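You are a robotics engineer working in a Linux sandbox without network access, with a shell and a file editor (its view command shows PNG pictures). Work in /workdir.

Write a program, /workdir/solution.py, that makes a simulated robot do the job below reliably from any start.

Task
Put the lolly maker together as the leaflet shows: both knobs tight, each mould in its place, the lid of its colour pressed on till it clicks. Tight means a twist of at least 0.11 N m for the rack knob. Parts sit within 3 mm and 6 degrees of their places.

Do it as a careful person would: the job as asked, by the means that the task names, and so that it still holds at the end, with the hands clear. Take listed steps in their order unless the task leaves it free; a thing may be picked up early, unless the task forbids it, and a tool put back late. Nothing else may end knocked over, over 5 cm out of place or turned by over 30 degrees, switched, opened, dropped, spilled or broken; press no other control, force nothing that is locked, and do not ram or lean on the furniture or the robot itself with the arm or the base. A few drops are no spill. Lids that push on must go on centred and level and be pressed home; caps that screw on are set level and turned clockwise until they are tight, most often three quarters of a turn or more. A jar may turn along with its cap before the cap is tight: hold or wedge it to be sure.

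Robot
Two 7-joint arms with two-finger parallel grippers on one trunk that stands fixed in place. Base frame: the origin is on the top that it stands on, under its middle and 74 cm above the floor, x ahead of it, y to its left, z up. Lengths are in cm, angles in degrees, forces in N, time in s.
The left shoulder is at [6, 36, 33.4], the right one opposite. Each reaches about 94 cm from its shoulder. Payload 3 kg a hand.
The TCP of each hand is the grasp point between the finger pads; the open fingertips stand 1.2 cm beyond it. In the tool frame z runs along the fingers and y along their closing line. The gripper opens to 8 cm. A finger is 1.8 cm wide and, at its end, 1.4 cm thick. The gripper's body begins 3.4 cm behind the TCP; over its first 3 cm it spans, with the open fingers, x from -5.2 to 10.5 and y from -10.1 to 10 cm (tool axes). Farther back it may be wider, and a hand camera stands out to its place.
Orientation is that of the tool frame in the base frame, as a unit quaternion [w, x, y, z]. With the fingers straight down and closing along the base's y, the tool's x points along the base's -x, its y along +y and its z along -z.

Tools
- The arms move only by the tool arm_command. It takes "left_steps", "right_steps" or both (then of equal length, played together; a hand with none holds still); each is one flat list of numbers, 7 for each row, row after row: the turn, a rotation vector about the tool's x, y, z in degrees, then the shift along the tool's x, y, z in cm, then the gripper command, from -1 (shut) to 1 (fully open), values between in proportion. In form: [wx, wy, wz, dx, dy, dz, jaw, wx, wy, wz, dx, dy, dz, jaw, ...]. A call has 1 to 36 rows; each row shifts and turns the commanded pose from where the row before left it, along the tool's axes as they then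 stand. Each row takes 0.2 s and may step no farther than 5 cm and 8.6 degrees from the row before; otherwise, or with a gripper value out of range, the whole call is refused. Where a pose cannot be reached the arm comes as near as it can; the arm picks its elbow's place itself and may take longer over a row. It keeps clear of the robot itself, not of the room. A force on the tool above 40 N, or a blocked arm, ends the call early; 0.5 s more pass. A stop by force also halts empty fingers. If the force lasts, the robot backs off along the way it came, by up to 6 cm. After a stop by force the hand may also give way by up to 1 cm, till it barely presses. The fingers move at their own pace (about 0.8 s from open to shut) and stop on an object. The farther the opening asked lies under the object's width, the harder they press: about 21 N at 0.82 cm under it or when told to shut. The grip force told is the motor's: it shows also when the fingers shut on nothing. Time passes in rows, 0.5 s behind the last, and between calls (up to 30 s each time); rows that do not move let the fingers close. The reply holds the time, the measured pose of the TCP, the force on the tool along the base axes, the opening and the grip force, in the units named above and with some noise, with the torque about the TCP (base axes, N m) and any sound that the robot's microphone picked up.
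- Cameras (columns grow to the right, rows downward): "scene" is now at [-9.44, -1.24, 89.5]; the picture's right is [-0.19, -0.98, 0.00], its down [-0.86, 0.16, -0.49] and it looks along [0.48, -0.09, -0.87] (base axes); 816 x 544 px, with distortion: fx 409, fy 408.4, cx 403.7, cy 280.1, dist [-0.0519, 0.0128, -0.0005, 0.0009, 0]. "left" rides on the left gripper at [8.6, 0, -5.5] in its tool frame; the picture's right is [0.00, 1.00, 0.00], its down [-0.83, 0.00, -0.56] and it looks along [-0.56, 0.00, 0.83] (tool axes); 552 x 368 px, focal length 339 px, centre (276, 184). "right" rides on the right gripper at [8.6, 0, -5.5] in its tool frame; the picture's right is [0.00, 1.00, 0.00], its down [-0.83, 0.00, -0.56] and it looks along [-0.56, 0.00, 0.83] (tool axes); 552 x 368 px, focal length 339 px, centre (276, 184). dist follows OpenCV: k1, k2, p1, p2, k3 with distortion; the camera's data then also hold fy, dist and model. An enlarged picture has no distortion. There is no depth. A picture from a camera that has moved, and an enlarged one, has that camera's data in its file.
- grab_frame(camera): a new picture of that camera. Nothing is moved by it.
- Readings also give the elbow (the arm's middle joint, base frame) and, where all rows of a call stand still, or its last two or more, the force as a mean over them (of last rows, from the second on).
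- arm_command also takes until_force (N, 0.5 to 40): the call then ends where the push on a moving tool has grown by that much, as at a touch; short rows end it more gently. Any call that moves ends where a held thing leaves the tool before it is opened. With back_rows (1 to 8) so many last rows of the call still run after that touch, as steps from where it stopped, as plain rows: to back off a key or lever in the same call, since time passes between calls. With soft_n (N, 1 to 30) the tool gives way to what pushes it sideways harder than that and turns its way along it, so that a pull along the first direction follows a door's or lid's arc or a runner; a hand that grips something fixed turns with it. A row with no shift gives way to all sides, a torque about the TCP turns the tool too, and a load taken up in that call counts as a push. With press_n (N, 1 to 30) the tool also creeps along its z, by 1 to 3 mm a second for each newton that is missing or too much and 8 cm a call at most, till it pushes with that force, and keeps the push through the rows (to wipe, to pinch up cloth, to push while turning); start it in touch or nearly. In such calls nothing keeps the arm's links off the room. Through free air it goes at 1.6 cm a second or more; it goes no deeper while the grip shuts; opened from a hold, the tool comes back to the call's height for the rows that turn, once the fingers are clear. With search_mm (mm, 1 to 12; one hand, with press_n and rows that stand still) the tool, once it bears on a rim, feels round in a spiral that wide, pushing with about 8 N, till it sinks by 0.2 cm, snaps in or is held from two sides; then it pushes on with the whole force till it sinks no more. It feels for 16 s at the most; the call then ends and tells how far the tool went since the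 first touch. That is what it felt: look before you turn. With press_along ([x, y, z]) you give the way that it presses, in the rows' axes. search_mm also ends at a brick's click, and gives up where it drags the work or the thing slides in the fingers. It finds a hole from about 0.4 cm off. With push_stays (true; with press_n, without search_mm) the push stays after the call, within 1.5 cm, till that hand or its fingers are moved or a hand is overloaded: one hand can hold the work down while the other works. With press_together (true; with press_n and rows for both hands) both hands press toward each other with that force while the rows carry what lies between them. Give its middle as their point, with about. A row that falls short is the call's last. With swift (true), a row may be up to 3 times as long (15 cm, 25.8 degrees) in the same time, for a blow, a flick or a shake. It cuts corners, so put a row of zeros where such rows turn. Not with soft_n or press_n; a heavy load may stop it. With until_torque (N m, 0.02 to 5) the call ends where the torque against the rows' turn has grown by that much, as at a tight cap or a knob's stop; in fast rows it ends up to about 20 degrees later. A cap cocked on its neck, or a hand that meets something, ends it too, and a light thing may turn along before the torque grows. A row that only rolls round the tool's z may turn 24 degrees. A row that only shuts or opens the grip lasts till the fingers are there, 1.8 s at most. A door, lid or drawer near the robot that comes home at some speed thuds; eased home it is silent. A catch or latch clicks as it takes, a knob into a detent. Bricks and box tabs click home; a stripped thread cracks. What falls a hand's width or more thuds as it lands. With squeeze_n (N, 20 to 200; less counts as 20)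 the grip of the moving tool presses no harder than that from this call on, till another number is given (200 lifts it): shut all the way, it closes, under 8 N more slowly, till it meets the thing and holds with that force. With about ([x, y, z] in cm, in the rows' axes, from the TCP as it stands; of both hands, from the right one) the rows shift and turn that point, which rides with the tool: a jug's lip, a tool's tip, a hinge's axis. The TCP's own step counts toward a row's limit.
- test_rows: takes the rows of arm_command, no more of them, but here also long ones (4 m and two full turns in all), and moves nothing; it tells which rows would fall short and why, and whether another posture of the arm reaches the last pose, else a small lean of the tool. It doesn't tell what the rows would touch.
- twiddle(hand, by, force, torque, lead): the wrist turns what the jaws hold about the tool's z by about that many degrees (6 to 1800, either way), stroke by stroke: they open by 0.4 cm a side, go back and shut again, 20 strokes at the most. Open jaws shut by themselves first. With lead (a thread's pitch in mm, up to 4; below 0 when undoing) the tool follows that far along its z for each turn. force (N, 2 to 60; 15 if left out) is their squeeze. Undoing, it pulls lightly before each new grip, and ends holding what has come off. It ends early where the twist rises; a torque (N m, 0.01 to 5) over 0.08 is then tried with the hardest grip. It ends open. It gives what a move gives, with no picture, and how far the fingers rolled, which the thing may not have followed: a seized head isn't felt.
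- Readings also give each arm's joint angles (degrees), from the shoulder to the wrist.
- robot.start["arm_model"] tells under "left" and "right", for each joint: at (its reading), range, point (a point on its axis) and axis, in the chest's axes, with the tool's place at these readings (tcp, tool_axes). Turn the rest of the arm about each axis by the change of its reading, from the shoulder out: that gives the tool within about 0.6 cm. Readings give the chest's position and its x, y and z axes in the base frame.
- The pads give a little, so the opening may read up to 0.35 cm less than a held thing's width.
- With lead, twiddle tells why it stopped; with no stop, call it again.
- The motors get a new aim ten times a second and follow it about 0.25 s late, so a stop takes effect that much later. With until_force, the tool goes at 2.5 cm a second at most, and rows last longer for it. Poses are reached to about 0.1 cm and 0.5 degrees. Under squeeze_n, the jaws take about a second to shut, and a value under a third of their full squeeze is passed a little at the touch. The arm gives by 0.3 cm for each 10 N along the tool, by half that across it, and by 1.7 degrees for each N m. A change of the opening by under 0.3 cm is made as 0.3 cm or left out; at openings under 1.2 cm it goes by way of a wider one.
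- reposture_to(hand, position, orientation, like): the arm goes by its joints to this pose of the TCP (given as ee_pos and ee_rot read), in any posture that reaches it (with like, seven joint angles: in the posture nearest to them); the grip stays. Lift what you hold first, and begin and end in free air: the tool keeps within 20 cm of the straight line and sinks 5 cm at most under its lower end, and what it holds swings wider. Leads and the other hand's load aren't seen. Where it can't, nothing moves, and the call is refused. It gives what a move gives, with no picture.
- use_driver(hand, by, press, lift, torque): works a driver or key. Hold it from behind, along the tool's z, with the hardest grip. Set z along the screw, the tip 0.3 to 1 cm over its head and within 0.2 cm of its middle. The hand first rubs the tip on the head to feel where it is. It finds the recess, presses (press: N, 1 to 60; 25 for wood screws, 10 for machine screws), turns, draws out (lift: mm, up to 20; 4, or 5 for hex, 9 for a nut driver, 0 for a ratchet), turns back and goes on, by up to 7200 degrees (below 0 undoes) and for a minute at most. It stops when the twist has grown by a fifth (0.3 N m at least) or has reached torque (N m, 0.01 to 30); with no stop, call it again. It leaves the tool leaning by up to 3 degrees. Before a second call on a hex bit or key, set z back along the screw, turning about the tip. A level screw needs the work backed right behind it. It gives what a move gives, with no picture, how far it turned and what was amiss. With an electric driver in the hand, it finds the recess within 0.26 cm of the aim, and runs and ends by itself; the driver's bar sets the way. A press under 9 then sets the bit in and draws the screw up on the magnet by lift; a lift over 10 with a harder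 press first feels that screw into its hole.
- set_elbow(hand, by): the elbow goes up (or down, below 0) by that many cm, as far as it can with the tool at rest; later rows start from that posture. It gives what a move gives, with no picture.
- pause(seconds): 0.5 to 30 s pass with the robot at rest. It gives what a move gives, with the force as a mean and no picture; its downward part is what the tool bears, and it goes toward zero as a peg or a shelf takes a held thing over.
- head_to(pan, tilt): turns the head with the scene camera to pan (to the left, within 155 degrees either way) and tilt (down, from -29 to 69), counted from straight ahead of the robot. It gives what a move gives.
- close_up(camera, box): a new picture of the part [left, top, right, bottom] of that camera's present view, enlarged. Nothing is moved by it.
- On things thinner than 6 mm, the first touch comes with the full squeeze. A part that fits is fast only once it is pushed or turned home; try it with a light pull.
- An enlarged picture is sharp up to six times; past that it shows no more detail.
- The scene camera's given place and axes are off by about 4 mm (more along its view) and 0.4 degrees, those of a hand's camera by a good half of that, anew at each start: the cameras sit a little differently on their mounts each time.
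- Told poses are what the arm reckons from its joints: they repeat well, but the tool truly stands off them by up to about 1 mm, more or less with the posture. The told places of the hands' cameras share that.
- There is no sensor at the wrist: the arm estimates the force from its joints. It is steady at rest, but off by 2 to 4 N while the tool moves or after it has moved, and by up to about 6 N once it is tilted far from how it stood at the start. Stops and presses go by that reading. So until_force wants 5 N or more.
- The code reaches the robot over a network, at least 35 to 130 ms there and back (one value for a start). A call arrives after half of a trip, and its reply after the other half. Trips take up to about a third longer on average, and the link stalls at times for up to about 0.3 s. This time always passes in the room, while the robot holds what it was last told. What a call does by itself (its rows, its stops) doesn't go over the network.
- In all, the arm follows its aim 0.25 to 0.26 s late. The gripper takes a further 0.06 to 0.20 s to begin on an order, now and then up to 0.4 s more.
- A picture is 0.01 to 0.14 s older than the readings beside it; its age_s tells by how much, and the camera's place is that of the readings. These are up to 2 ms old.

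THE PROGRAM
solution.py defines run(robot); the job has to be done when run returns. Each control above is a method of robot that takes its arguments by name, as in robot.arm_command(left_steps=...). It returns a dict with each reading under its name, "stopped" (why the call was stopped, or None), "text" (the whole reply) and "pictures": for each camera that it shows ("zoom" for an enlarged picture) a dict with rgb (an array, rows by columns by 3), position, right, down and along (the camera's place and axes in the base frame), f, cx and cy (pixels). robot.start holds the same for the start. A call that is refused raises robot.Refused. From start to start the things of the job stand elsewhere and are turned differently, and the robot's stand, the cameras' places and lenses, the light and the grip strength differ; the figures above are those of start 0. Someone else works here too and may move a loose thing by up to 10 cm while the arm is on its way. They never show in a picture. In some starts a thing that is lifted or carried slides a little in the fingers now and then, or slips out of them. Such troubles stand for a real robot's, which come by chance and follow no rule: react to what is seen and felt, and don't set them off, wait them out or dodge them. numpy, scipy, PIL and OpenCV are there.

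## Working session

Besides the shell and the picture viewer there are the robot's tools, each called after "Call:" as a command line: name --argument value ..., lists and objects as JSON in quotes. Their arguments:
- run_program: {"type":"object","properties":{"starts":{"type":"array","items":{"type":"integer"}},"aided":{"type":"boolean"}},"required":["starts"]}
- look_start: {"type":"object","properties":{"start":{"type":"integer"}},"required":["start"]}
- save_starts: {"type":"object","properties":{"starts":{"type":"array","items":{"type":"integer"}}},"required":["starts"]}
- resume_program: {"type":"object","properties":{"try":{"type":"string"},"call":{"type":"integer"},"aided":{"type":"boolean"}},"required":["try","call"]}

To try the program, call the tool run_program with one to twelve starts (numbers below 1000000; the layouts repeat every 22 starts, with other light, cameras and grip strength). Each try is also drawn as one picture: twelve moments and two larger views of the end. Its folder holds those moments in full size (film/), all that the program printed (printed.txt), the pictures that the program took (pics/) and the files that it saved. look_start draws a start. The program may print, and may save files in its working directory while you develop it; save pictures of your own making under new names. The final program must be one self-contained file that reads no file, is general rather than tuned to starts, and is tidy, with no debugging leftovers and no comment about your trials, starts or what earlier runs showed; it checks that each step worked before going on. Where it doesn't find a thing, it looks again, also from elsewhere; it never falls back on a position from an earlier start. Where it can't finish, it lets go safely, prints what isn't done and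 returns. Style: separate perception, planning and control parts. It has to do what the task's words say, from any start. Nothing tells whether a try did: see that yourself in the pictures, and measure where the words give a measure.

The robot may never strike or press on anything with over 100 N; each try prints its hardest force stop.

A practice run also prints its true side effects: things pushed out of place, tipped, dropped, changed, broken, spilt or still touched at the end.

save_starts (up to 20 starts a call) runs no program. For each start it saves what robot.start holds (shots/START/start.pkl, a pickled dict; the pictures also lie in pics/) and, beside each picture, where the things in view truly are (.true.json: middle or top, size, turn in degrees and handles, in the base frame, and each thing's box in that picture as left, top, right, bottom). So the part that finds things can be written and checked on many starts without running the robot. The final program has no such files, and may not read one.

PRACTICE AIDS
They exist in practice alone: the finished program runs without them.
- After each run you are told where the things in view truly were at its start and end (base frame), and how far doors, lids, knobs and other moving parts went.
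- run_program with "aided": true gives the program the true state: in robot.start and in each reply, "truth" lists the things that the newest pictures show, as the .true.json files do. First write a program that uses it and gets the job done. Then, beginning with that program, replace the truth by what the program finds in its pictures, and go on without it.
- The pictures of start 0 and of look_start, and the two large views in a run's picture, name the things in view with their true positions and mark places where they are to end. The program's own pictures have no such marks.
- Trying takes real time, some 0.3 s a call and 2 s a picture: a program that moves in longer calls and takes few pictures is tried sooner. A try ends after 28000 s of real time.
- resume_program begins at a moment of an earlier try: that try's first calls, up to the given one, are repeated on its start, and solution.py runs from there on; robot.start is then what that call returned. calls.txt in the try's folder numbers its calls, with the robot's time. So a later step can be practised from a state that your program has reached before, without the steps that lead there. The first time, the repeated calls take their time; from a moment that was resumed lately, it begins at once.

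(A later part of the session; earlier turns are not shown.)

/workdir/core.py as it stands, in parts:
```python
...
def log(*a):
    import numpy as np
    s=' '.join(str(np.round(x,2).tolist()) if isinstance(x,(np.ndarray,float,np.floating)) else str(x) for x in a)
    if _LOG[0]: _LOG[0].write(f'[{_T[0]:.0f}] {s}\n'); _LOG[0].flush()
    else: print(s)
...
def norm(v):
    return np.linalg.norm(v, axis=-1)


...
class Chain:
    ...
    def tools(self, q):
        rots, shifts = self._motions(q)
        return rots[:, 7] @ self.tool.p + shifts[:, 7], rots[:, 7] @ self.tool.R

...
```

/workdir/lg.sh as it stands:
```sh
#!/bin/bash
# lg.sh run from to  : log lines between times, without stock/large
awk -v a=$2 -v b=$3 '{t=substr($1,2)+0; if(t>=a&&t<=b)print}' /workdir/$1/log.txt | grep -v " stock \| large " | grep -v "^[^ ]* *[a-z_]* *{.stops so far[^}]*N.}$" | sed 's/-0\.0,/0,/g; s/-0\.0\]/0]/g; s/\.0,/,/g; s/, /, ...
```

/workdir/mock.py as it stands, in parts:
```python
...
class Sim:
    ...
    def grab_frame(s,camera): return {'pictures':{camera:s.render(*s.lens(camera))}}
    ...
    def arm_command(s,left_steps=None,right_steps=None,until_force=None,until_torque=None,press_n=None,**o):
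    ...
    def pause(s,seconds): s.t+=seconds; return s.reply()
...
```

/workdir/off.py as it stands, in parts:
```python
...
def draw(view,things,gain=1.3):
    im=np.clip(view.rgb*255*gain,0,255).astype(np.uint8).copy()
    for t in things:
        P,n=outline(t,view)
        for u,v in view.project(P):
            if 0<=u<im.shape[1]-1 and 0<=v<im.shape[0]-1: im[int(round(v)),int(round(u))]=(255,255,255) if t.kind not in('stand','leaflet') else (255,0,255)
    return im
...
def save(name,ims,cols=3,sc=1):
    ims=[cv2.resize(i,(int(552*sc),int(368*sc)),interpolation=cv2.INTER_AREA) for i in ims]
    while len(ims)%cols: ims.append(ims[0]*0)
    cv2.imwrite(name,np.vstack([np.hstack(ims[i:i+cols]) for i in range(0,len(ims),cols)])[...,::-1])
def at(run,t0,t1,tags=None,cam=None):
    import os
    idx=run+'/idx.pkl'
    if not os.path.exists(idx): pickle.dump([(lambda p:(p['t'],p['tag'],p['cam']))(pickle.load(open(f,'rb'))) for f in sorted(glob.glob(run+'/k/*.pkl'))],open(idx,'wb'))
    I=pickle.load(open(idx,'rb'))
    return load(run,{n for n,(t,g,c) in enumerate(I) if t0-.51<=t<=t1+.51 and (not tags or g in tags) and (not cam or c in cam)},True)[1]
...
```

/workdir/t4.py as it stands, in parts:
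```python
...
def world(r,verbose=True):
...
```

```bash
cd /workdir && for r in 121 101 105 103; do echo == $r; grep "KNOB\|40 N" runs/030_start$r/log.txt | sed -E 's/\.0([],) ])/\1/g; s/rolled None //; s/handyaw/h/; s/, /,/g; s/ q \[([-0-9]+),([-0-9]+),([-0-9]+),([-0-9]+),([-0-9]+),([-0-9]+),/ q[\1,\2..\6,/; s/KNOB //' | cut -c1-140 | awk 'NR<=26 || /40 N/'; done
```

```text
== 121
[338] start T=0.22 tq 0.05 h -96.89 gap 2.63 grip 24.9 knob [(-141,6.1)] stand [23] q[26,22..24,-10]
[379] tw  rolled 600 tq 0.06 h -157.51 gap 4.16 grip 0.1 knob [(-23,6)] stand [23] q[62,20..21,30]
[424] tw  rolled 600 tq 0.01 h -156.93 gap 3.98 grip 0 knob [(92,5.8)] stand [23] q[61,20..21,30]
[469] tw  rolled 600 tq 0 h -157.27 gap 4.11 grip 0.1 knob [(-148,5.6)] stand [23] q[61,20..22,29]
[512] tw the twist at rolled 375 tq 0.04 h -123.54 gap 4.06 grip 0 knob [(-146,5.6)] stand [22] q[57,20..20,-2]
[516] gripped tq -0.06 h -96.81 gap 2.6 grip 24.9 knob [(-146,5.6)] stand [22] q[51,20..21,-25]
[517] own 8 tq 0.09 h -104.38 gap 2.63 grip 24.7 knob [(-153,5.6)] stand [22] q[52,20..21,-18]
[518] own 8 tq -0.01 h -112.43 gap 2.6 grip 24.9 knob [(-153,5.6)] stand [22] q[54,20..21,-11]
[520] own 8 tq 0.17 h -120.57 gap 2.55 grip 25.1 knob [(-153,5.6)] stand [22] q[55,20..21,-4]
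[521] own 24 tq 0.21 h -144 gap 2.44 grip 25 knob [(-165,5.6)] stand [22] q[60,20..21,17]
[523] own 24 tq 0.14 h -168.29 gap 2.6 grip 25.5 knob [(-174,5.6)] stand [23] q[65,20..21,38]
[525] own 24 tq -0.25 h 167.03 gap 2.47 grip 25.4 knob [(-174,5.6)] stand [23] q[71,21..22,59]
[542] tw120 the twist at rolled 11 tq -0.01 h -108.14 gap 4.06 grip 0.1 knob [(-174,5.6)] stand [22] q[51,20..21,-14]
[620] start T=0.14 tq 0 h 82.21 gap 2.65 grip 25.3 knob [(-144,6.1)] stand [22] q[-12,30..30,-46]
[661] tw  rolled 600 tq 0 h 21.32 gap 4.16 grip 0.1 knob [(-25,6)] stand [22] q[-16,32..31,-105]
[705] tw  rolled 600 tq 0.01 h 22.26 gap 3.98 grip 0 knob [(90,5.8)] stand [22] q[-13,31..29,-106]
[750] tw  rolled 600 tq -0.04 h 22.26 gap 4.11 grip 0.1 knob [(-149,5.6)] stand [22] q[-11,31..29,-106]
[790] tw the twist at rolled 344 tq -0.06 h 76.93 gap 4.06 grip 0 knob [(-171,5.5)] stand [22] q[-1,28..27,-59]
[795] gripped tq -0.09 h 82.14 gap 2.52 grip 24.5 knob [(-171,5.5)] stand [22] q[1,27..27,-54]
[796] own 8 tq 0.18 h 74.64 gap 2.44 grip 24.9 knob [(-173,5.5)] stand [22] q[-1,27..27,-61]
[797] own 8 tq 0.04 h 66.59 gap 2.44 grip 25.2 knob [(179,5.5)] stand [22] q[-2,28..27,-68]
[798] own 8 tq 0.19 h 58.82 gap 2.44 grip 25.1 knob [(171,5.5)] stand [22] q[-4,28..28,-75]
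[800] own 24 tq 0.15 h 34.44 gap 2.44 grip 25.1 knob [(148,5.5)] stand [22] q[-8,30..29,-96]
[802] own 24 tq 0.41 h 11.02 gap 2.44 grip 25.1 knob [(125,5.5)] stand [22] q[-13,31..30,-117]
[804] own 24 tq 0.04 h -13.33 gap 2.63 grip 24.6 knob [(120,5.5)] stand [22] q[-17,33..32,-138]
[823] tw120 the twist at rolled 30 tq 0.05 h 50.57 gap 4.08 grip 0.1 knob [(120,5.5)] stand [22] q[-6,29..29,-82]
== 101
[315] start T=0.22 tq 0.22 h -61.08 gap 2.58 grip 32.5 knob [(41,6.1)] stand [59] q[-11,25..26,-52]
[356] tw  rolled 600 tq 0.13 h -121.85 gap 4.09 grip 0 knob [(162,6)] stand [59] q[33,18..19,-17]
[400] tw  rolled 600 tq 0.02 h -121.08 gap 4.15 grip 0.1 knob [(-79,5.8)] stand [59] q[31,18..19,-17]
[444] tw  rolled 600 tq 0.12 h -121.43 gap 3.97 grip 0.1 knob [(36,5.6)] stand [59] q[32,18..18,-18]
[477] tw the twist at rolled 366 tq 0.07 h 145.45 gap 4.06 grip 0.1 knob [(33,5.6)] stand [59] q[49,18..19,64]
[489] gripped tq 0.15 h -61.18 gap 2.61 grip 33.3 knob [(32,5.6)] stand [58] q[16,19..20,-68]
[490] own 8 tq 0.33 h -68.65 gap 2.55 grip 33.3 knob [(32,5.6)] stand [58] q[17,19..20,-62]
[492] own 8 tq 0.08 h -76.92 gap 2.46 grip 33 knob [(32,5.6)] stand [59] q[19,19..20,-55]
[493] own 8 tq 0.11 h -84.49 gap 2.44 grip 33.1 knob [(28,5.6)] stand [59] q[20,19..20,-48]
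[495] own 24 tq 0.65 h -108.23 gap 2.44 grip 33.1 knob [(7,5.6)] stand [58] q[25,18..20,-27]
[496] own 24 tq 0.3 h -132.87 gap 2.61 grip 33.2 knob [(3,5.6)] stand [59] q[30,18..19,-6]
[498] own 24 tq 0.46 h -156.46 gap 2.44 grip 32.5 knob [(3,5.6)] stand [58] q[36,18..19,16]
[518] tw120 the twist at rolled 20 tq 0.08 h -86.03 gap 3.97 grip 0.1 knob [(-18,5.6)] stand [58] q[20,18..20,-48]
[592] start T=0.14 tq 0.08 h 118.41 gap 2.55 grip 32.9 knob [(-138,6.1)] stand [59] q[8,27..28,-21]
[632] tw  rolled 600 tq -0.01 h 57.49 gap 4.06 grip 0 knob [(-17,6)] stand [58] q[-3,30..30,-75]
[678] tw  rolled 600 tq -0.04 h 58.41 gap 4.15 grip 0.1 knob [(103,5.8)] stand [59] q[-2,30..29,-74]
[722] tw  rolled 600 tq 0.05 h 58.15 gap 3.97 grip 0 knob [(-145,5.6)] stand [59] q[-2,30..28,-74]
[763] tw the twist at rolled 375 tq 0.01 h 103.97 gap 4.06 grip 0.1 knob [(-145,5.5)] stand [59] q[7,28..28,-35]
[768] gripped tq 0.05 h 118.5 gap 2.58 grip 32.8 knob [(-145,5.5)] stand [59] q[10,27..28,-22]
[770] own 8 tq 0.11 h 110.78 gap 2.58 grip 32.7 knob [(-152,5.5)] stand [59] q[9,27..28,-29]
[771] own 8 tq 0.11 h 102.34 gap 2.58 grip 33.4 knob [(-160,5.5)] stand [59] q[7,28..28,-36]
[772] own 8 tq -0.07 h 94.46 gap 2.49 grip 32.5 knob [(-160,5.5)] stand [59] q[5,28..28,-43]
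[774] own 24 tq 0.14 h 70.46 gap 2.44 grip 32.7 knob [(-178,5.5)] stand [58] q[0,29..29,-64]
[776] own 24 tq 0.19 h 46.67 gap 2.44 grip 32.7 knob [(159,5.5)] stand [58] q[-4,30..30,-85]
[777] own 24 tq 0.18 h 22.84 gap 2.44 grip 33.1 knob [(137,5.5)] stand [58] q[-8,32..31,-106]
[795] tw120 the twist at rolled 2 tq -0.04 h 113.26 gap 3.97 grip 0.1 knob [(136,5.5)] stand [58] q[9,27..27,-27]
== 105
[312] start T=0.22 tq 0.11 h -73.9 gap 2.63 grip 26.5 knob [(-22,6.1)] stand [46] q[1,18..20,-33]
[353] tw  rolled 600 tq 0.1 h -134.36 gap 4.11 grip 0.2 knob [(100,6)] stand [46] q[53,13..16,0]
[399] tw  rolled 600 tq 0.05 h -134.35 gap 4.13 grip 0.1 knob [(-142,5.8)] stand [45] q[49,14..15,-1]
[444] tw  rolled 600 tq -0.08 h -134.46 gap 3.85 grip 0 knob [(-22,5.6)] stand [45] q[51,13..16,0]
[486] tw the twist at rolled 381 tq -0.01 h -98.51 gap 4.08 grip 0.1 knob [(-32,5.6)] stand [46] q[42,14..15,-32]
[490] gripped tq -0.08 h -73.9 gap 2.63 grip 26.1 knob [(-32,5.6)] stand [45] q[36,14..15,-53]
[491] own 8 tq 0.1 h -81.89 gap 2.6 grip 26.1 knob [(-32,5.6)] stand [45] q[38,13..15,-46]
[492] own 8 tq 0.27 h -90.16 gap 2.55 grip 26 knob [(-32,5.6)] stand [45] q[40,13..15,-39]
[493] own 8 tq -0.12 h -98.19 gap 2.44 grip 26.4 knob [(-32,5.6)] stand [46] q[41,13..15,-31]
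[495] own 24 tq 0.09 h -121.59 gap 2.55 grip 26 knob [(-45,5.6)] stand [45] q[46,13..15,-10]
[496] own 24 tq -0.17 h -146.17 gap 2.57 grip 25.9 knob [(-46,5.6)] stand [45] q[50,13..15,11]
[498] own 24 tq 0.38 h -169.67 gap 2.55 grip 25.7 knob [(-46,5.6)] stand [45] q[55,14..15,32]
[507]     twiddle STOP the force on the tool passed its limit at 40 N (the readings are from after the stop) {'fingers rolled': 0,'strokes':
[507] tw120 the force on rolled 0 tq 0.09 h -73.17 gap 2.47 grip 16.9 knob [(-49,5.7)] stand [45] q[36,13..15,-53]
== 103
[311] start T=0.22 tq -0.08 h -69.64 gap 2.61 grip 21.1 knob [(-33,6.1)] stand [50] q[4,27..28,-36]
[351] tw  rolled 600 tq 0.01 h -130.46 gap 4.1 grip 0 knob [(85,6)] stand [50] q[46,20..22,1]
[394] tw  rolled 600 tq -0.06 h -130.1 gap 3.86 grip 0.1 knob [(-153,5.8)] stand [50] q[45,20..22,1]
[437] tw  rolled 600 tq 0.09 h -129.43 gap 4.11 grip 0 knob [(-32,5.6)] stand [50] q[43,21..21,1]
[468] tw the twist at rolled 333 tq -0.07 h 161.94 gap 4.06 grip 0.1 knob [(-41,5.6)] stand [50] q[56,21..22,60]
[477] gripped tq 0.01 h -70.05 gap 2.52 grip 20.7 knob [(-41,5.6)] stand [50] q[29,21..23,-51]
[478] own 8 tq 0.06 h -77.66 gap 2.56 grip 20.8 knob [(-46,5.6)] stand [50] q[30,21..23,-44]
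[480] own 8 tq 0.33 h -85.7 gap 2.63 grip 21 knob [(-46,5.6)] stand [50] q[32,21..22,-37]
[481] own 8 tq 0.03 h -93.97 gap 2.63 grip 20.7 knob [(-47,5.6)] stand [50] q[34,21..22,-30]
[483] own 24 tq 0.27 h -117.58 gap 2.46 grip 20.9 knob [(-49,5.6)] stand [50] q[38,21..22,-9]
[484] own 24 tq 0.04 h -141.93 gap 2.61 grip 21.3 knob [(-58,5.6)] stand [50] q[43,20..22,12]
[486] own 24 tq -0.16 h -165.99 gap 2.5 grip 21.2 knob [(-58,5.6)] stand [50] q[50,20..22,32]
[500]     twiddle STOP the force on the tool passed its limit at 40 N (the readings are from after the stop) {'fingers rolled': 11,'strokes'
[500] tw120 the force on rolled 11 tq 0 h -81.24 gap 2.46 grip 21 knob [(-58,5.6)] stand [50] q[31,21..22,-42]
[646] start T=0.14 tq 0.13 h 49.54 gap 2.54 grip 21 knob [] stand [50] q[-28,32..32,-83]
[664] tw it turns too rolled 12 tq 0.09 h 27.77 gap 3.93 grip 0 knob [] stand [49] q[-31,33..34,-102]
[668] gripped tq 0.28 h 49.54 gap 2.54 grip 21 knob [] stand [50] q[-27,32..30,-83]
[670] own 8 tq 0.61 h 42.09 gap 2.59 grip 20.8 knob [] stand [49] q[-28,32..31,-89]
[671] own 8 tq 0.51 h 33.97 gap 2.79 grip 20.3 knob [] stand [50] q[-30,33..32,-97]
[672] own 8 tq 0.64 h 26.49 gap 2.94 grip 20.9 knob [] stand [50] q[-31,34..32,-103]
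[674] own 24 tq 0.2 h 1.6 gap 2.02 grip 21 knob [] stand [53] q[-34,36..35,-126]
[676] own 24 tq 0.16 h -18.76 gap 0 grip 16 knob [] stand [55] q[-38,38..37,-143]
[677] own 24 tq 0.04 h -42.71 gap 0 grip 15.3 knob [] stand [55] q[-40,41..39,-166]
[693] tw120  rolled 120 tq 0.14 h -70.78 gap 1.23 grip 0 knob [] stand [50] q[-40,39..38,-196]
```

```bash
cd /workdir && ./lg.sh runs/030_start105 500 720 170 | grep -v "advance\|KNOB"| head -36; echo; ./lg.sh runs/030_start103 498 720 170 | grep -v "advance\|KNOB" | head -34; awk '$2>498 && $2<530' runs/030_start105/calls.txt
```

```text
[507] twiddle STOP the force on the tool passed its limit at 40 N (the readings are from after the stop) {'fingers rolled': 0,'strokes': 1}
[512] stand [-0.05,0.07,0.01] -0.79 sup 0.68 0.57
[512] seated knob [-0.01,-0.01,-0.08] tilt 0.09 sup 1.0 0.33
[516] STEP the right knob
[516] pick knob [59.01,23.57,1.55] tilt 0.0 left place -16 2.62 4.82 cost 4.82 [-0.07,14.79,13.44,137.92,14.99,13.7,-40.04]
[525] confirm knob [59.01,23.57,1.55] shift 0.04 sup 0.99 1.0 share 0.76
[525] joint [58.99,23.59,1.55] tilt 0.0 sup 0.99
[531] closed left gap 2.52 for 2.62 force [-1.2,0,1.6]
[534] held [0,0,0.01] [0,0,0] sup 1.0 0.3 1 gap 2.52
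[534] STEP the right knob
[534] place left [49.63,10.33,6.46] tilt 16.0 4.02 cost 1.12 [6.04,12.82,21,133.29,17.36,39.75,-117.11]
[540] held [0.6,0,-0.06] [0,43.14,0.0] sup 0.44 0.38 7 gap 2.52
[540] stand [0.4,-0.01,-0.01] 1.44 sup 0.33 0.56
[540] TROUBLE the stand is not where it was 
[579] stand [0.51,0.25,0] 1.51 sup 0.34 0.65
[579] mounted 2 loose 12
[579] STEP the right knob
[579] place left [51.25,11.73,6.7] tilt 59.14 4.02 cost 1.68 [8.8,46.89,26.91,78.44,-11.73,118.2,-169.2]
[599] held [0,0,0.0] [0,0,0.0] sup 0.0 0.03 1 gap 2.5
[599] stand [0,0,0.0] 0.0 sup 0.0 0.0
[599] stand [0.14,0,0.0] 0.09 sup 0.99 0.82
[606] held [0,0,0.0] [0,0,0] sup 0.0 0.0 1 gap 2.5
[606] stand [0.29,0.01,0] 0.85 sup 0.68 0.28
[612] STOP row 8 (left hand): force 
[612] sunk [0,0.01,1.12] force [0,0.5,1.1]
[613] STOP row 4 (left hand): force 
[613] sunk [0.05,0.01,1.12] force [0.2,0.3,0.7]
[619] STOP row 6 (left hand): force 
[619] sunk [0.02,-0.02,1.11] force [0.7,0.3,2.0]
[620] STOP row 4 (left hand): force 
[620] sunk [0.06,0.02,1.1] force [0,0.5,2.0]
[626] STOP row 6 (left hand): force 
[626] sunk [-0.05,-0.03,1.18] force [0.2,0.1,1.0]
[627] STOP row 4 (left hand): force 
[627] sunk [0.06,0.05,1.18] force [-0.4,-0.1,0.9]
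[633] STOP row 6 (left hand): force 

[500] twiddle STOP the force on the tool passed its limit at 40 N (the readings are from after the stop) {'fingers rolled': 11,'strokes': 1}
[506] stand [-0.13,0.06,0.01] -0.07 sup 0.55 0.58
[506] seated knob [-0.01,-0.01,-0.06] tilt 0.07 sup 1.0 0.32
[510] STEP the right knob
[510] pick knob [59.97,39.59,0.75] tilt 0.0 left place 0 2.62 4.82 cost 3.2 [-27.68,17.81,23.38,129.04,-12.18,35.15,-56.4]
[520] confirm knob [59.97,39.59,0.75] shift 0.02 sup 0.99 1.0 share 0.56
[520] joint [59.96,39.59,0.75] tilt 0.0 sup 0.99
[527] closed left gap 2.63 for 2.62 force [-0.9,0.1,1.8]
[530] held [0.01,0,0.01] [-0.02,-0.53,0.0] sup 1.0 0.48 1 gap 2.63
[530] STEP the right knob
[530] place left [53.01,16.79,6.26] tilt 0.53 4.02 cost 1.07 [-8.45,12.77,29.97,135.57,-12.28,34.1,-63.79]
[534] held [0,0,-0.03] [-0.02,-0.36,0.0] sup 1.0 0.32 1 gap 2.63
[534] stand [-0.73,0.18,0.0] -0.55 sup 0.22 0.58
[534] TROUBLE the stand is not where it was 
[560] stand [-0.62,0.44,0.01] -0.95 sup 0.28 0.58
[560] mounted 2 loose 12
[560] STEP the right knob
[560] place left [55.14,20.39,6.22] tilt 0.89 4.02 cost 1.42 [10.62,12.2,6.96,134.1,-4.05,34.23,-64.31]
[570] held [0,0,0.02] [-0.01,0.27,0.0] sup 0.9 0.35 1 gap 2.63
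[570] stand [-0.23,-0.4,0] -0.33 sup 0.58 0.67
[576] held [0.01,0,-0.09] [0,-2.34,0.0] sup 0.58 0.22 7 gap 2.63
[576] stand [-0.04,-0.09,0] 0.01 sup 0.48 0.33
[581] STOP row 3 (left hand): force 
[581] sunk [-0.01,0.04,1.9] force [0.5,0.2,1.6]
[582] STOP row 2 (left hand): force 
[582] sunk [-0.01,0.02,1.91] force [0.1,0.7,2.2]
[587] STOP row 4 (left hand): force 
[587] sunk [0,-0.01,1.87] force [1.1,0.6,3.7]
[588] STOP row 3 (left hand): force 
[588] sunk [0.01,0,1.88] force [1.5,0.8,3.3]
[594] STOP row 4 (left hand): force 
[594] sunk [0.12,0.04,1.88] force [0.8,0.5,3.8]
[595] STOP row 3 (left hand): force 
[595] sunk [-0.03,-0.06,1.86] force [2,0.5,2.1]
255 498.1 s arm_command
256 498.2 s grab_frame
257 499.4 s arm_command
258 503.3 s arm_command
259 506.9 s twiddle
260 506.9 s grab_frame
261 508.1 s arm_command
262 508.9 s arm_command
263 509.7 s arm_command
264 511.8 s arm_command
265 511.9 s grab_frame
266 513.0 s arm_command
267 515.6 s arm_command
268 519.6 s reposture_to
269 521.2 s reposture_to
270 522.6 s reposture_to
271 524.1 s reposture_to
272 525.1 s arm_command
273 525.1 s close_up
274 526.9 s arm_command
275 529.4 s arm_command
```

```bash
cd /workdir && cat > t18.py <<'E'
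from off import *
ims=[]
for r,t in (('runs/030_start105',(511,541)),('runs/030_start103',(505,535))):
    V=at(r,*t,cam=('left','right')); print([(v.t,v.tag,v.camera.name) for v in V])
    for v in V: print({h:(p.p.round(1),round(p.yaw),round(180-p.tilt)) for h,p in v.world.tools.items()})
    ims+=[draw(v,[v.world.stand]) for v in (V[0],V[1],V[-1])]
save('a.png',ims,3,.85)
E
python t18.py; grep -n "closed left\|screw " runs/030_start105/log.txt | head -4 | cut -c1-170
```

```text
[(511.8, 'seated', 'right'), (525.1, 'confirm', 'left'), (534.1, 'held', 'left'), (540.4, 'aim', 'left')]
{'left': (array([49.6, 10.2,  4. ]), 46, 0), 'right': (array([34.6, -5.2, 13.7]), -74, 0)}
{'left': (array([59. , 23.5, 13.7]), 142, 16), 'right': (array([ 47.3, -59.7,  53.9]), 170, 2)}
{'left': (array([58.9, 23.6, 13.7]), 141, 16), 'right': (array([ 47.3, -59.7,  53.9]), 170, 2)}
{'left': (array([49.7, 10.3, 14.7]), 50, 16), 'right': (array([ 47.3, -59.7,  53.9]), 170, 2)}
[(505.8, 'seated', 'right'), (520.0, 'confirm', 'left'), (529.6, 'held', 'left'), (534.4, 'aim', 'left')]
{'left': (array([53. , 16.6,  4. ]), 51, 1), 'right': (array([39.3,  0.2, 13.8]), -70, 1)}
{'left': (array([60. , 39.6, 13.7]), 119, 0), 'right': (array([ 47.4, -59.7,  53.9]), 170, 2)}
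{'left': (array([59.9, 39.6, 13.7]), 119, 0), 'right': (array([ 47.4, -59.7,  53.9]), 170, 2)}
{'left': (array([53.1, 16.8, 14.5]), 85, 1), 'right': (array([ 47.4, -59.8,  53.9]), 170, 2)}
44:[216]   closed left gap 2.65 for 2.68 force [-0.6, 0.7, 0.9]
80:[300]   closed left gap 2.6 for 2.6 force [-1.7, 0.8, 1.9]
81:[300] screw right [-28.34, 1.63, 74.66, 152.69, -3.47, 26.92, -56.63] [1.55, 13.19, 27.97, 136.42, -11.52, 32.41, -95.26]
110:[531]   closed left gap 2.52 for 2.62 force [-1.2, 0.0, 1.6]
```

View /workdir/a.png

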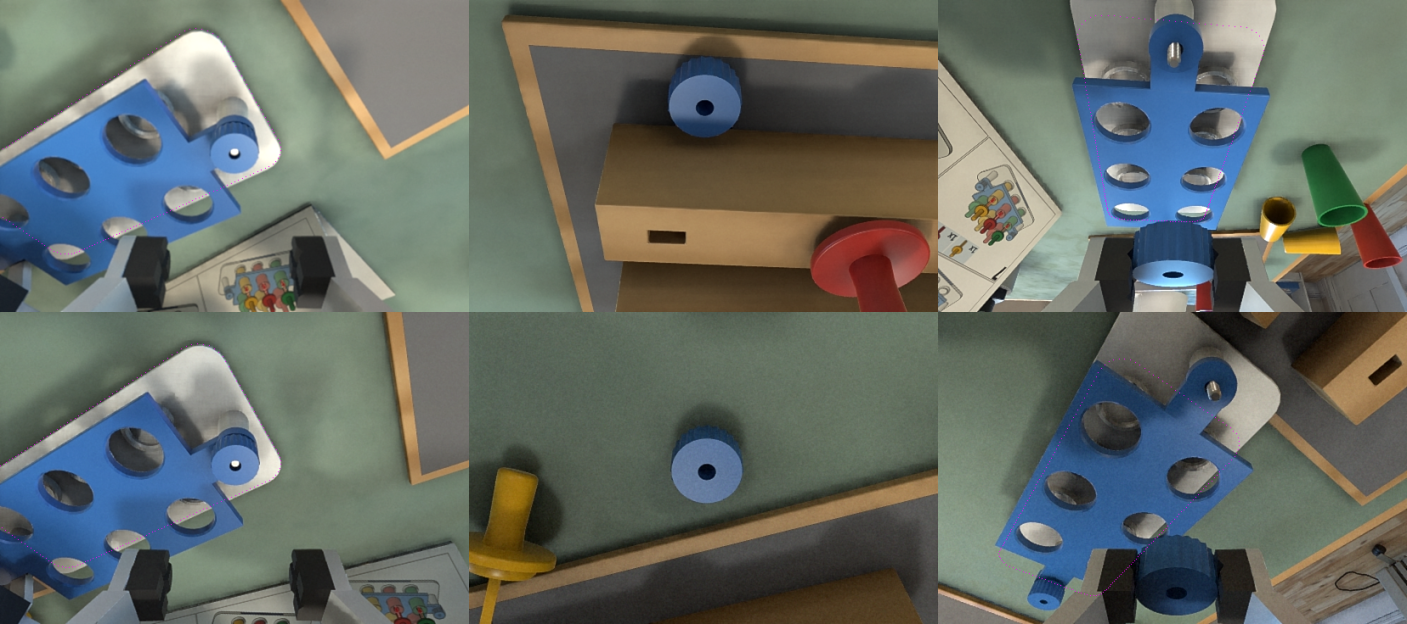

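```bash
cd /workdir && ./lg.sh runs/030_start105 634 760 150 | grep -v "advance\|KNOB\|STOP row\|sunk"| head -14; echo; ./lg.sh runs/030_start103 596 720 150 | grep -v "advance\|KNOB\|STOP row\|sunk" | head -16; cat > solution.py <<'E'
import numpy as np
def run(robot):
    def show(tag,r):
        T=robot.grab_frame(camera="scene").get("truth") or []
        print(tag,r["t"],[(t["centre"],t["yaw"],t["tilt"]) for t in T if "stand" in t["name"]],r["left_ee_pos"],r["left_finger_gap"],r["left_contact_force"],r["right_ee_pos"],r["stopped"])
    show("start",robot.pause(seconds=.5))
    show("open",robot.arm_command(left_steps=[0,0,0,0,0,0,.05]))
    for k in range(2): show("up",robot.arm_command(left_steps=[0,0,0,0,0,-.5,.05]*2))
    show("up",robot.arm_command(left_steps=[0,0,0,0,0,-1.3,.05]*6))
    show("wait",robot.pause(seconds=1))
E
grep -c "" runs/030_start105/calls.txt
```

```text
[658] stand [0,0,0.0] 0.0 sup 0.0 0.0
[658] stand [-0.18,-0.01,0.0] -0.73 sup 0.97 0.82
[658] seated knob [0,0,0.0] tilt 0.0 sup 0.0 0.0
[658] STEP the right knob
[669] stand [-0.28,0.02,0.0] -0.68 sup 0.98 0.51
[676] closed right gap 2.57 for 2.6 force [-1.5,-1.2,1.0]
[676] screw left [3.83,13.48,23.57,135.35,-9.95,32.65,-38.23] [20.51,3.93,25.42,148.41,-3.58,28.09,1.82]
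[680] stand [0.13,-0.07,0.0] -0.2 sup 0.84 0.53
[686] closed left gap 0.47 for 2.62 force [-2,-0.8,1.6]
[689] TROUBLE the left hand has missed the knob 
[719] stand [0.03,0.01,0.0] 0.14 sup 0.93 0.66
[719] mounted 3 loose 13
[719] STEP the right knob
[733] stand [-0.1,0.05,0.0] 0.1 sup 0.92 0.51

[618] stand [0.07,0.11,0] -0.17 sup 0.56 0.65
[618] seated knob [0,0,-0.62] tilt 0.01 sup 0.39 0.21
[618] STEP the right knob
[627] stand [0.37,0.53,0.01] 0.29 sup 0.55 0.46
[635] closed right gap 2.57 for 2.6 force [-0.6,-2,1.2]
[635] screw left [-39.1,23.67,54.92,132.54,-32.35,37.89,-90.32] [19.37,16.72,28.41,131.62,-14.03,34.39,9.01]
[640] stand [-0.44,-0.68,0.0] 0.23 sup 0.48 0.45
[646] closed left gap 2.54 for 2.62 force [-2.1,-0.9,2.3]
[664] twiddle STOP it turns too hard,or the strokes slip,at about 0.11 N m {'fingers rolled': 12,'strokes': 2}
[693] twiddle {'fingers rolled': 120,'strokes': 2}
[702] stand [-0.28,-0.15,0.0] 0.32 sup 0.57 0.46
[702] seated knob [0.01,0,-0.17] tilt 0.02 sup 0.59 0.44
[706] STEP the green mould at the back right
[706] pick green mould [35.86,-14.92,4.11] tilt 0.0 left place 0 3.35 5.35 cost 3.67 [6.54,38.89,56.04,115.97,-43.64,49,-136.35]
[719] confirm green mould [35.86,-14.92,4.11] shift 0.11 sup 0.81 1.0 share 0.76
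[719] joint [35.88,-15.02,4.09] tilt 0.0 sup 0.73
617
```

Call:
resume_program --try "030_start105" --call 265 --aided true

```text
start 105: the program ran to its end; ended at 520 s after 12 calls; force stops 1, the hardest at 40 N; side effects: none; picture: runs/031_start105/film.png
truly, at the start (base frame, cm): lolly stand middle [42.0, 2.4, 3.0], turned 46.0 degrees; mould rack middle [19.5, -19.0, 2.2], turned 55.0 degrees; red lolly mould middle [26.7, -25.4, 4.1], turned 55.0 degrees; yellow lolly mould middle [45.7, -23.0, 1.5], turned -113.0 degrees; green lolly mould middle [34.3, -27.6, 4.1], turned 133.0 degrees; green lolly mould middle [52.6, -6.7, 3.3], turned -58.0 degrees; red lolly mould middle [52.8, -20.4, 3.3], turned 4.0 degrees; yellow lolly mould middle [44.5, -14.6, 1.5], turned -33.0 degrees; rack knob middle [63.0, -8.8, 0.8], turned -161.0 degrees; rack knob middle [58.9, 23.5, 1.6], turned -10.0 degrees; red lolly lid middle [71.3, 20.9, 5.5], turned 48.0 degrees; yellow lolly lid middle [86.2, 13.1, 2.3], turned 2.0 degrees; green lolly lid middle [70.7, 31.5, 5.5], turned 48.0 degrees; green lolly lid middle [76.1, 16.3, 3.1], turned 41.0 degrees; red lolly lid middle [65.7, 25.9, 5.5], turned 48.0 degrees; yellow lolly lid middle [76.3, 26.5, 5.5], turned 48.0 degrees
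truly, at the end (base frame, cm): lolly stand middle [43.1, 3.2, 3.0], turned 44.0 degrees; mould rack middle [43.1, 3.2, 4.4], turned 44.0 degrees; red lolly mould middle [26.7, -25.4, 4.1], turned 55.0 degrees; green lolly mould middle [34.3, -27.6, 4.1], turned 133.0 degrees; rack knob middle [35.3, -4.4, 5.5], turned -49.0 degrees; rack knob middle [58.9, 23.5, 1.6], turned -10.0 degrees; red lolly lid middle [71.3, 20.9, 5.5], turned 48.0 degrees; yellow lolly lid middle [86.2, 13.1, 2.3], turned 2.0 degrees; green lolly lid middle [70.7, 31.5, 5.5], turned 48.0 degrees; green lolly lid middle [76.1, 16.3, 3.1], turned 41.0 degrees; red lolly lid middle [65.7, 25.9, 5.5], turned 48.0 degrees; yellow lolly lid middle [76.3, 26.5, 5.5], turned 48.0 degrees; mould board middle [24.9, -22.7, 0.9], turned 55.0 degrees; lolly maker leaflet middle [29.1, 24.9, 13.3], turned 56.0 degrees; lid board middle [71.3, 20.9, 2.8], turned 48.0 degrees
start 513.0 [([42.0, 2.6, 3.3], 45.0, 1)] [49.62, 10.25, 3.99] 1.92 [-1.2, 0.0, 2.4] [34.55, -5.18, 13.62] None
open 514.2 [([42.4, 2.3, 3.3], 42.0, 1)] [49.61, 10.25, 3.98] 4.24 [-0.8, -0.9, 0.7] [34.55, -5.18, 13.62] None
up 515.3 [([42.3, 2.2, 3.8], 42.0, 4)] [49.62, 10.21, 5.04] 4.24 [-1.1, 0.0, -1.8] [34.55, -5.18, 13.62] None
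up 516.3 [([42.3, 2.2, 4.3], 43.0, 7)] [49.61, 10.27, 6.0] 4.24 [-0.8, -0.2, -1.3] [34.55, -5.18, 13.62] None
up 518.2 [([43.1, 3.2, 3.0], 44.0, 0)] [49.63, 10.28, 13.81] 4.24 [-0.3, 0.3, -0.2] [34.55, -5.18, 13.62] None
wait 519.8 [([43.1, 3.2, 3.0], 44.0, 0)] [49.62, 10.28, 13.82] 4.24 [-0.4, 0.2, -0.2] [34.55, -5.18, 13.62] None
```

```bash
cd /workdir && cat > t21.py <<'E'
import re,glob,numpy as np
R=[]
for f in sorted(glob.glob('runs/02[4-9]_*/log.txt')+glob.glob('runs/03*/log.txt')):
    L=open(f).read().split('\n'); step=''
    for k,l in enumerate(L):
        if 'STEP' in l: step=l.split('STEP the ')[1][:12]
        m=re.search(r'^\[(\d+)\]\s+held \[(.*?)\] \[(.*?)\] sup (\S+) (\S+) (\d)',l)
        if m:
            d,r=np.array(eval(m[2])),np.array(eval(m[3])); s,seen=float(m[4]),float(m[5])
            R.append((s,seen,r[1],d,f[5:-8],m[1],step))
print(len(R))
for r in sorted(R,key=lambda r:r[0]):
    if r[0]>.4 and (abs(r[2])>8 or (r[0]<.58 and np.linalg.norm(r[3])>.25)): print(*r)
E
python t21.py | head -50; echo; ./lg.sh runs/030_start101 960 1330 150 | grep -v "advance\|KNOB\|  stand" | head -70
```

```text
1306
0.44 0.38 43.14 [ 0.6   0.   -0.06] 030_start105 540 right knob
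0.52 0.76 -2.31 [-0.   -0.04  1.08] 030_start101 894 green mould 
0.55 0.14 0.33 [-0.3  -0.    0.36] 027_start88 1021 red mould at
0.55 0.71 -3.1 [-0.   -0.02  0.32] 029_start101 928 green mould 
0.89 0.5 41.53 [ 0.38 -0.01 -0.12] 028_start97 916 right knob
0.92 0.26 20.83 [0.72 0.   0.1 ] 029_start101 1120 yellow lid a
1.0 0.45 20.46 [ 0.29 -0.    0.1 ] 027_start96 498 right knob

[964] closed left gap 1.48 for 1.45 force [-0.9,-1.7,2.4]
[966] held [-0.1,-0.01,-0.01] [0.82,-0.57,-94.14] sup 0.82 0.5 2 gap 1.48
[966] STEP the green lid at the back right
[966] place left [48.85,7.71,9.54] tilt 0.89 2.85 cost 1.12 [-12.71,8.04,46.15,134.12,-10.06,40.14,-115.04]
[969] held [-0.02,-0.02,-0.02] [0.15,-0.64,-11.77] sup 0.91 0.49 1 gap 1.48
[969] stand [0.04,0.06,-0.01] -0.1 sup 0.75 0.5
[976] held [-0.05,-0.01,0.05] [-0.05,-0.04,0.13] sup 0.62 0.09 7 gap 1.48
[976] stand [-0.04,-0.05,-0.01] 0.03 sup 0.63 0.33
[983] sunk [0.06,-0.03,-0.04] force [-1.3,-0.2,4.7]
[984] {'heard': 'snap'}
[984] press 12 [49.04,7.65,9.44] [-3.6,1.3,13.2]
[989] stand [0.03,0.07,-0.01] 0.06 sup 0.65 0.5
[989] seated green lid [0.03,-0.02,-0.25] tilt 0.41 sup 1.0 0.55
[989] STEP the green lid at the front left
[989] pick green lid [72.78,29.93,3.16] tilt 115.41 left move 0.0 0.7 2.8 cost 22.59 [-10.97,30.91,20.07,107.62,-33.54,38.91,-14.85]
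[994] confirm green lid [72.78,29.93,3.16] shift 0.04 sup 0.75 0.67 share 0.52
[994] joint [72.77,29.92,3.08] tilt 115.18 sup 0.72
[999] closed left gap 0.9 for 0.7 force [-1.1,0,4.4]
[1002] held [-0.11,-0.01,-0.02] [0.8,3.13,-0.97] sup 0.92 0.74 1 gap 0.9
[1002] STEP the green lid at the front left
[1002] set down left [56.08,39.96,4.72]
[1059] stand [-0.03,-0.05,0] 0.1 sup 0.81 0.58
[1059] mounted 6 loose 10
[1059] STEP the green lid at the front left
[1059] pick green lid [46.57,-7.48,6.54] tilt 19.16 right place 0 1.45 3.65 cost 4.58 [23.09,6.76,7.59,148.45,-41.6,8.28,-125.48]
[1074] confirm green lid [46.57,-7.48,6.54] shift 0.04 sup 0.24 0.62 share 0.61
[1074] TROUBLE the green lid is not where it was 
[1086] stand [0.01,-0.04,0] -0.02 sup 0.86 0.49
[1086] mounted 6 loose 10
[1086] STEP the green lid at the front left
[1086] pick green mould [45.32,-7.16,5.46] tilt 23.62 right place 10 3.35 5.35 cost 6.7 [-30.95,21.93,61.22,134.2,-4.82,43.58,-46.94]
[1098] confirm green mould [45.32,-7.16,5.46] shift 0.11 sup 0.69 0.48 share -0.01
[1098] joint [45.36,-7.04,5.38] tilt 24.92 sup 0.61
[1098] pick green mould [45.36,-7.04,5.38] tilt 24.92 right place 10 3.35 5.35 cost 5.56 [-25.98,15.57,56.41,139.31,7,34.13,-56.28]
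[1102] confirm green mould [45.36,-7.04,5.38] shift 0.25 sup 0.85 0.33 share -0.18
[1102] joint [45.5,-6.85,5.4] tilt 28.04 sup 0.65
[1102] pick green mould [45.5,-6.85,5.4] tilt 28.04 right place 10 3.35 5.35 cost 5.95 [-23.38,12.93,54.1,141.39,18.9,30.36,-57.34]
[1106] confirm green mould [45.5,-6.85,5.4] shift 0.1 sup 0.8 0.29 share -0.06
[1106] joint [45.5,-6.84,5.42] tilt 28.32 sup 0.72
[1112] closed right gap 3.42 for 3.35 force [-0.2,1.1,-1.2]
[1115] held [0,0,0.0] [0,0,0.0] sup 0.0 0.47 7 gap 3.42
[1115] set down right [35.19,4.6,5.84]
[1166] stand [-0.06,-0.01,0] 0.05 sup 0.03 0.41
[1166] mounted 5 loose 10
[1166] STEP the green mould at the front left
[1166] pick green mould [37.4,3.3,1.43] tilt 84.77 left move 0.0 6.6 8.0 cost 19.16 [-26.18,17.86,70.88,142.49,-34.84,39.66,-121.58]
[1182] confirm green mould [37.4,3.3,1.43] shift 0.06 sup 1.0 0.91 share 0.79
[1182] joint [37.4,3.32,1.44] tilt 84.61 sup 0.97
[1189] closed left gap 6.55 for 6.6 force [0.6,0.4,1.0]
[1192] held [0,-0.02,0.09] [-0.66,-1.59,0.77] sup 0.96 0.72 1 gap 6.55
[1192] STEP the green mould at the front left
[1192] set down left [47.21,52.61,3.33]
[1197] posture differs [-62.27,1.57,60.99,135.18,-5.46,43.82,-112.25] [-39.3,1,38,135.4,-4.1,43.4,-113.2]
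[1235] stand [-0.04,0.27,0] 0.05 sup 0.94 0.48
[1235] mounted 5 loose 10
[1235] STEP the green mould at the front left
[1235] pick green mould [47.25,52.68,1.39] tilt 85.16 left pass 85 2.8 5.0 cost 7.86 [-1.69,6.07,-19.05,145.4,4.22,28.78,-24.67]
[1244] confirm green mould [47.25,52.68,1.39] shift 0.02 sup 0.98 1.0 share 0.92
[1244] joint [47.26,52.67,1.37] tilt 84.58 sup 0.99
[1250] closed left gap 2.84 for 2.8 force [-1.4,1.4,1.3]
[1253] held [0.14,0.02,-0.01] [0.02,2.77,0.26] sup 0.75 0.53 7 gap 2.84
[1253] STEP the green mould at the front left
[1260] held [-0.18,0,0.02] [-0.01,2.13,0.06] sup 0.85 0.48 1 gap 2.84
[1260] pass [52.06,6.28,15.63] [-6.6,16.6,35.2,133.5,64.6,28.8,58.9] [52.05,3.66,18.46] [-7.16,2.44,36.91,131.74,57.64,39.3,45.33] 4.56
[1264] held [0.06,0.01,0.1] [0.02,1.59,0.07] sup 0.62 0.51 7 gap 2.84
[1270] closed right gap 3.54 for 3.35 force [-3.4,-3.1,-1.3]
[1276] STEP the green mould at the front left
[1276] place right [47.01,-2.77,6.5] tilt 0.0 4.75 cost 1.34 [0.05,11.09,38.95,131.03,-10.67,40.8,-8.53]
[1285] held [0,0.04,0.96] [-0.45,-4.21,-0.05] sup 0.62 0.77 7 gap 3.54
[1285] stand [-0.03,-0.27,-0.01] -0.02 sup 0.95 0.29
```

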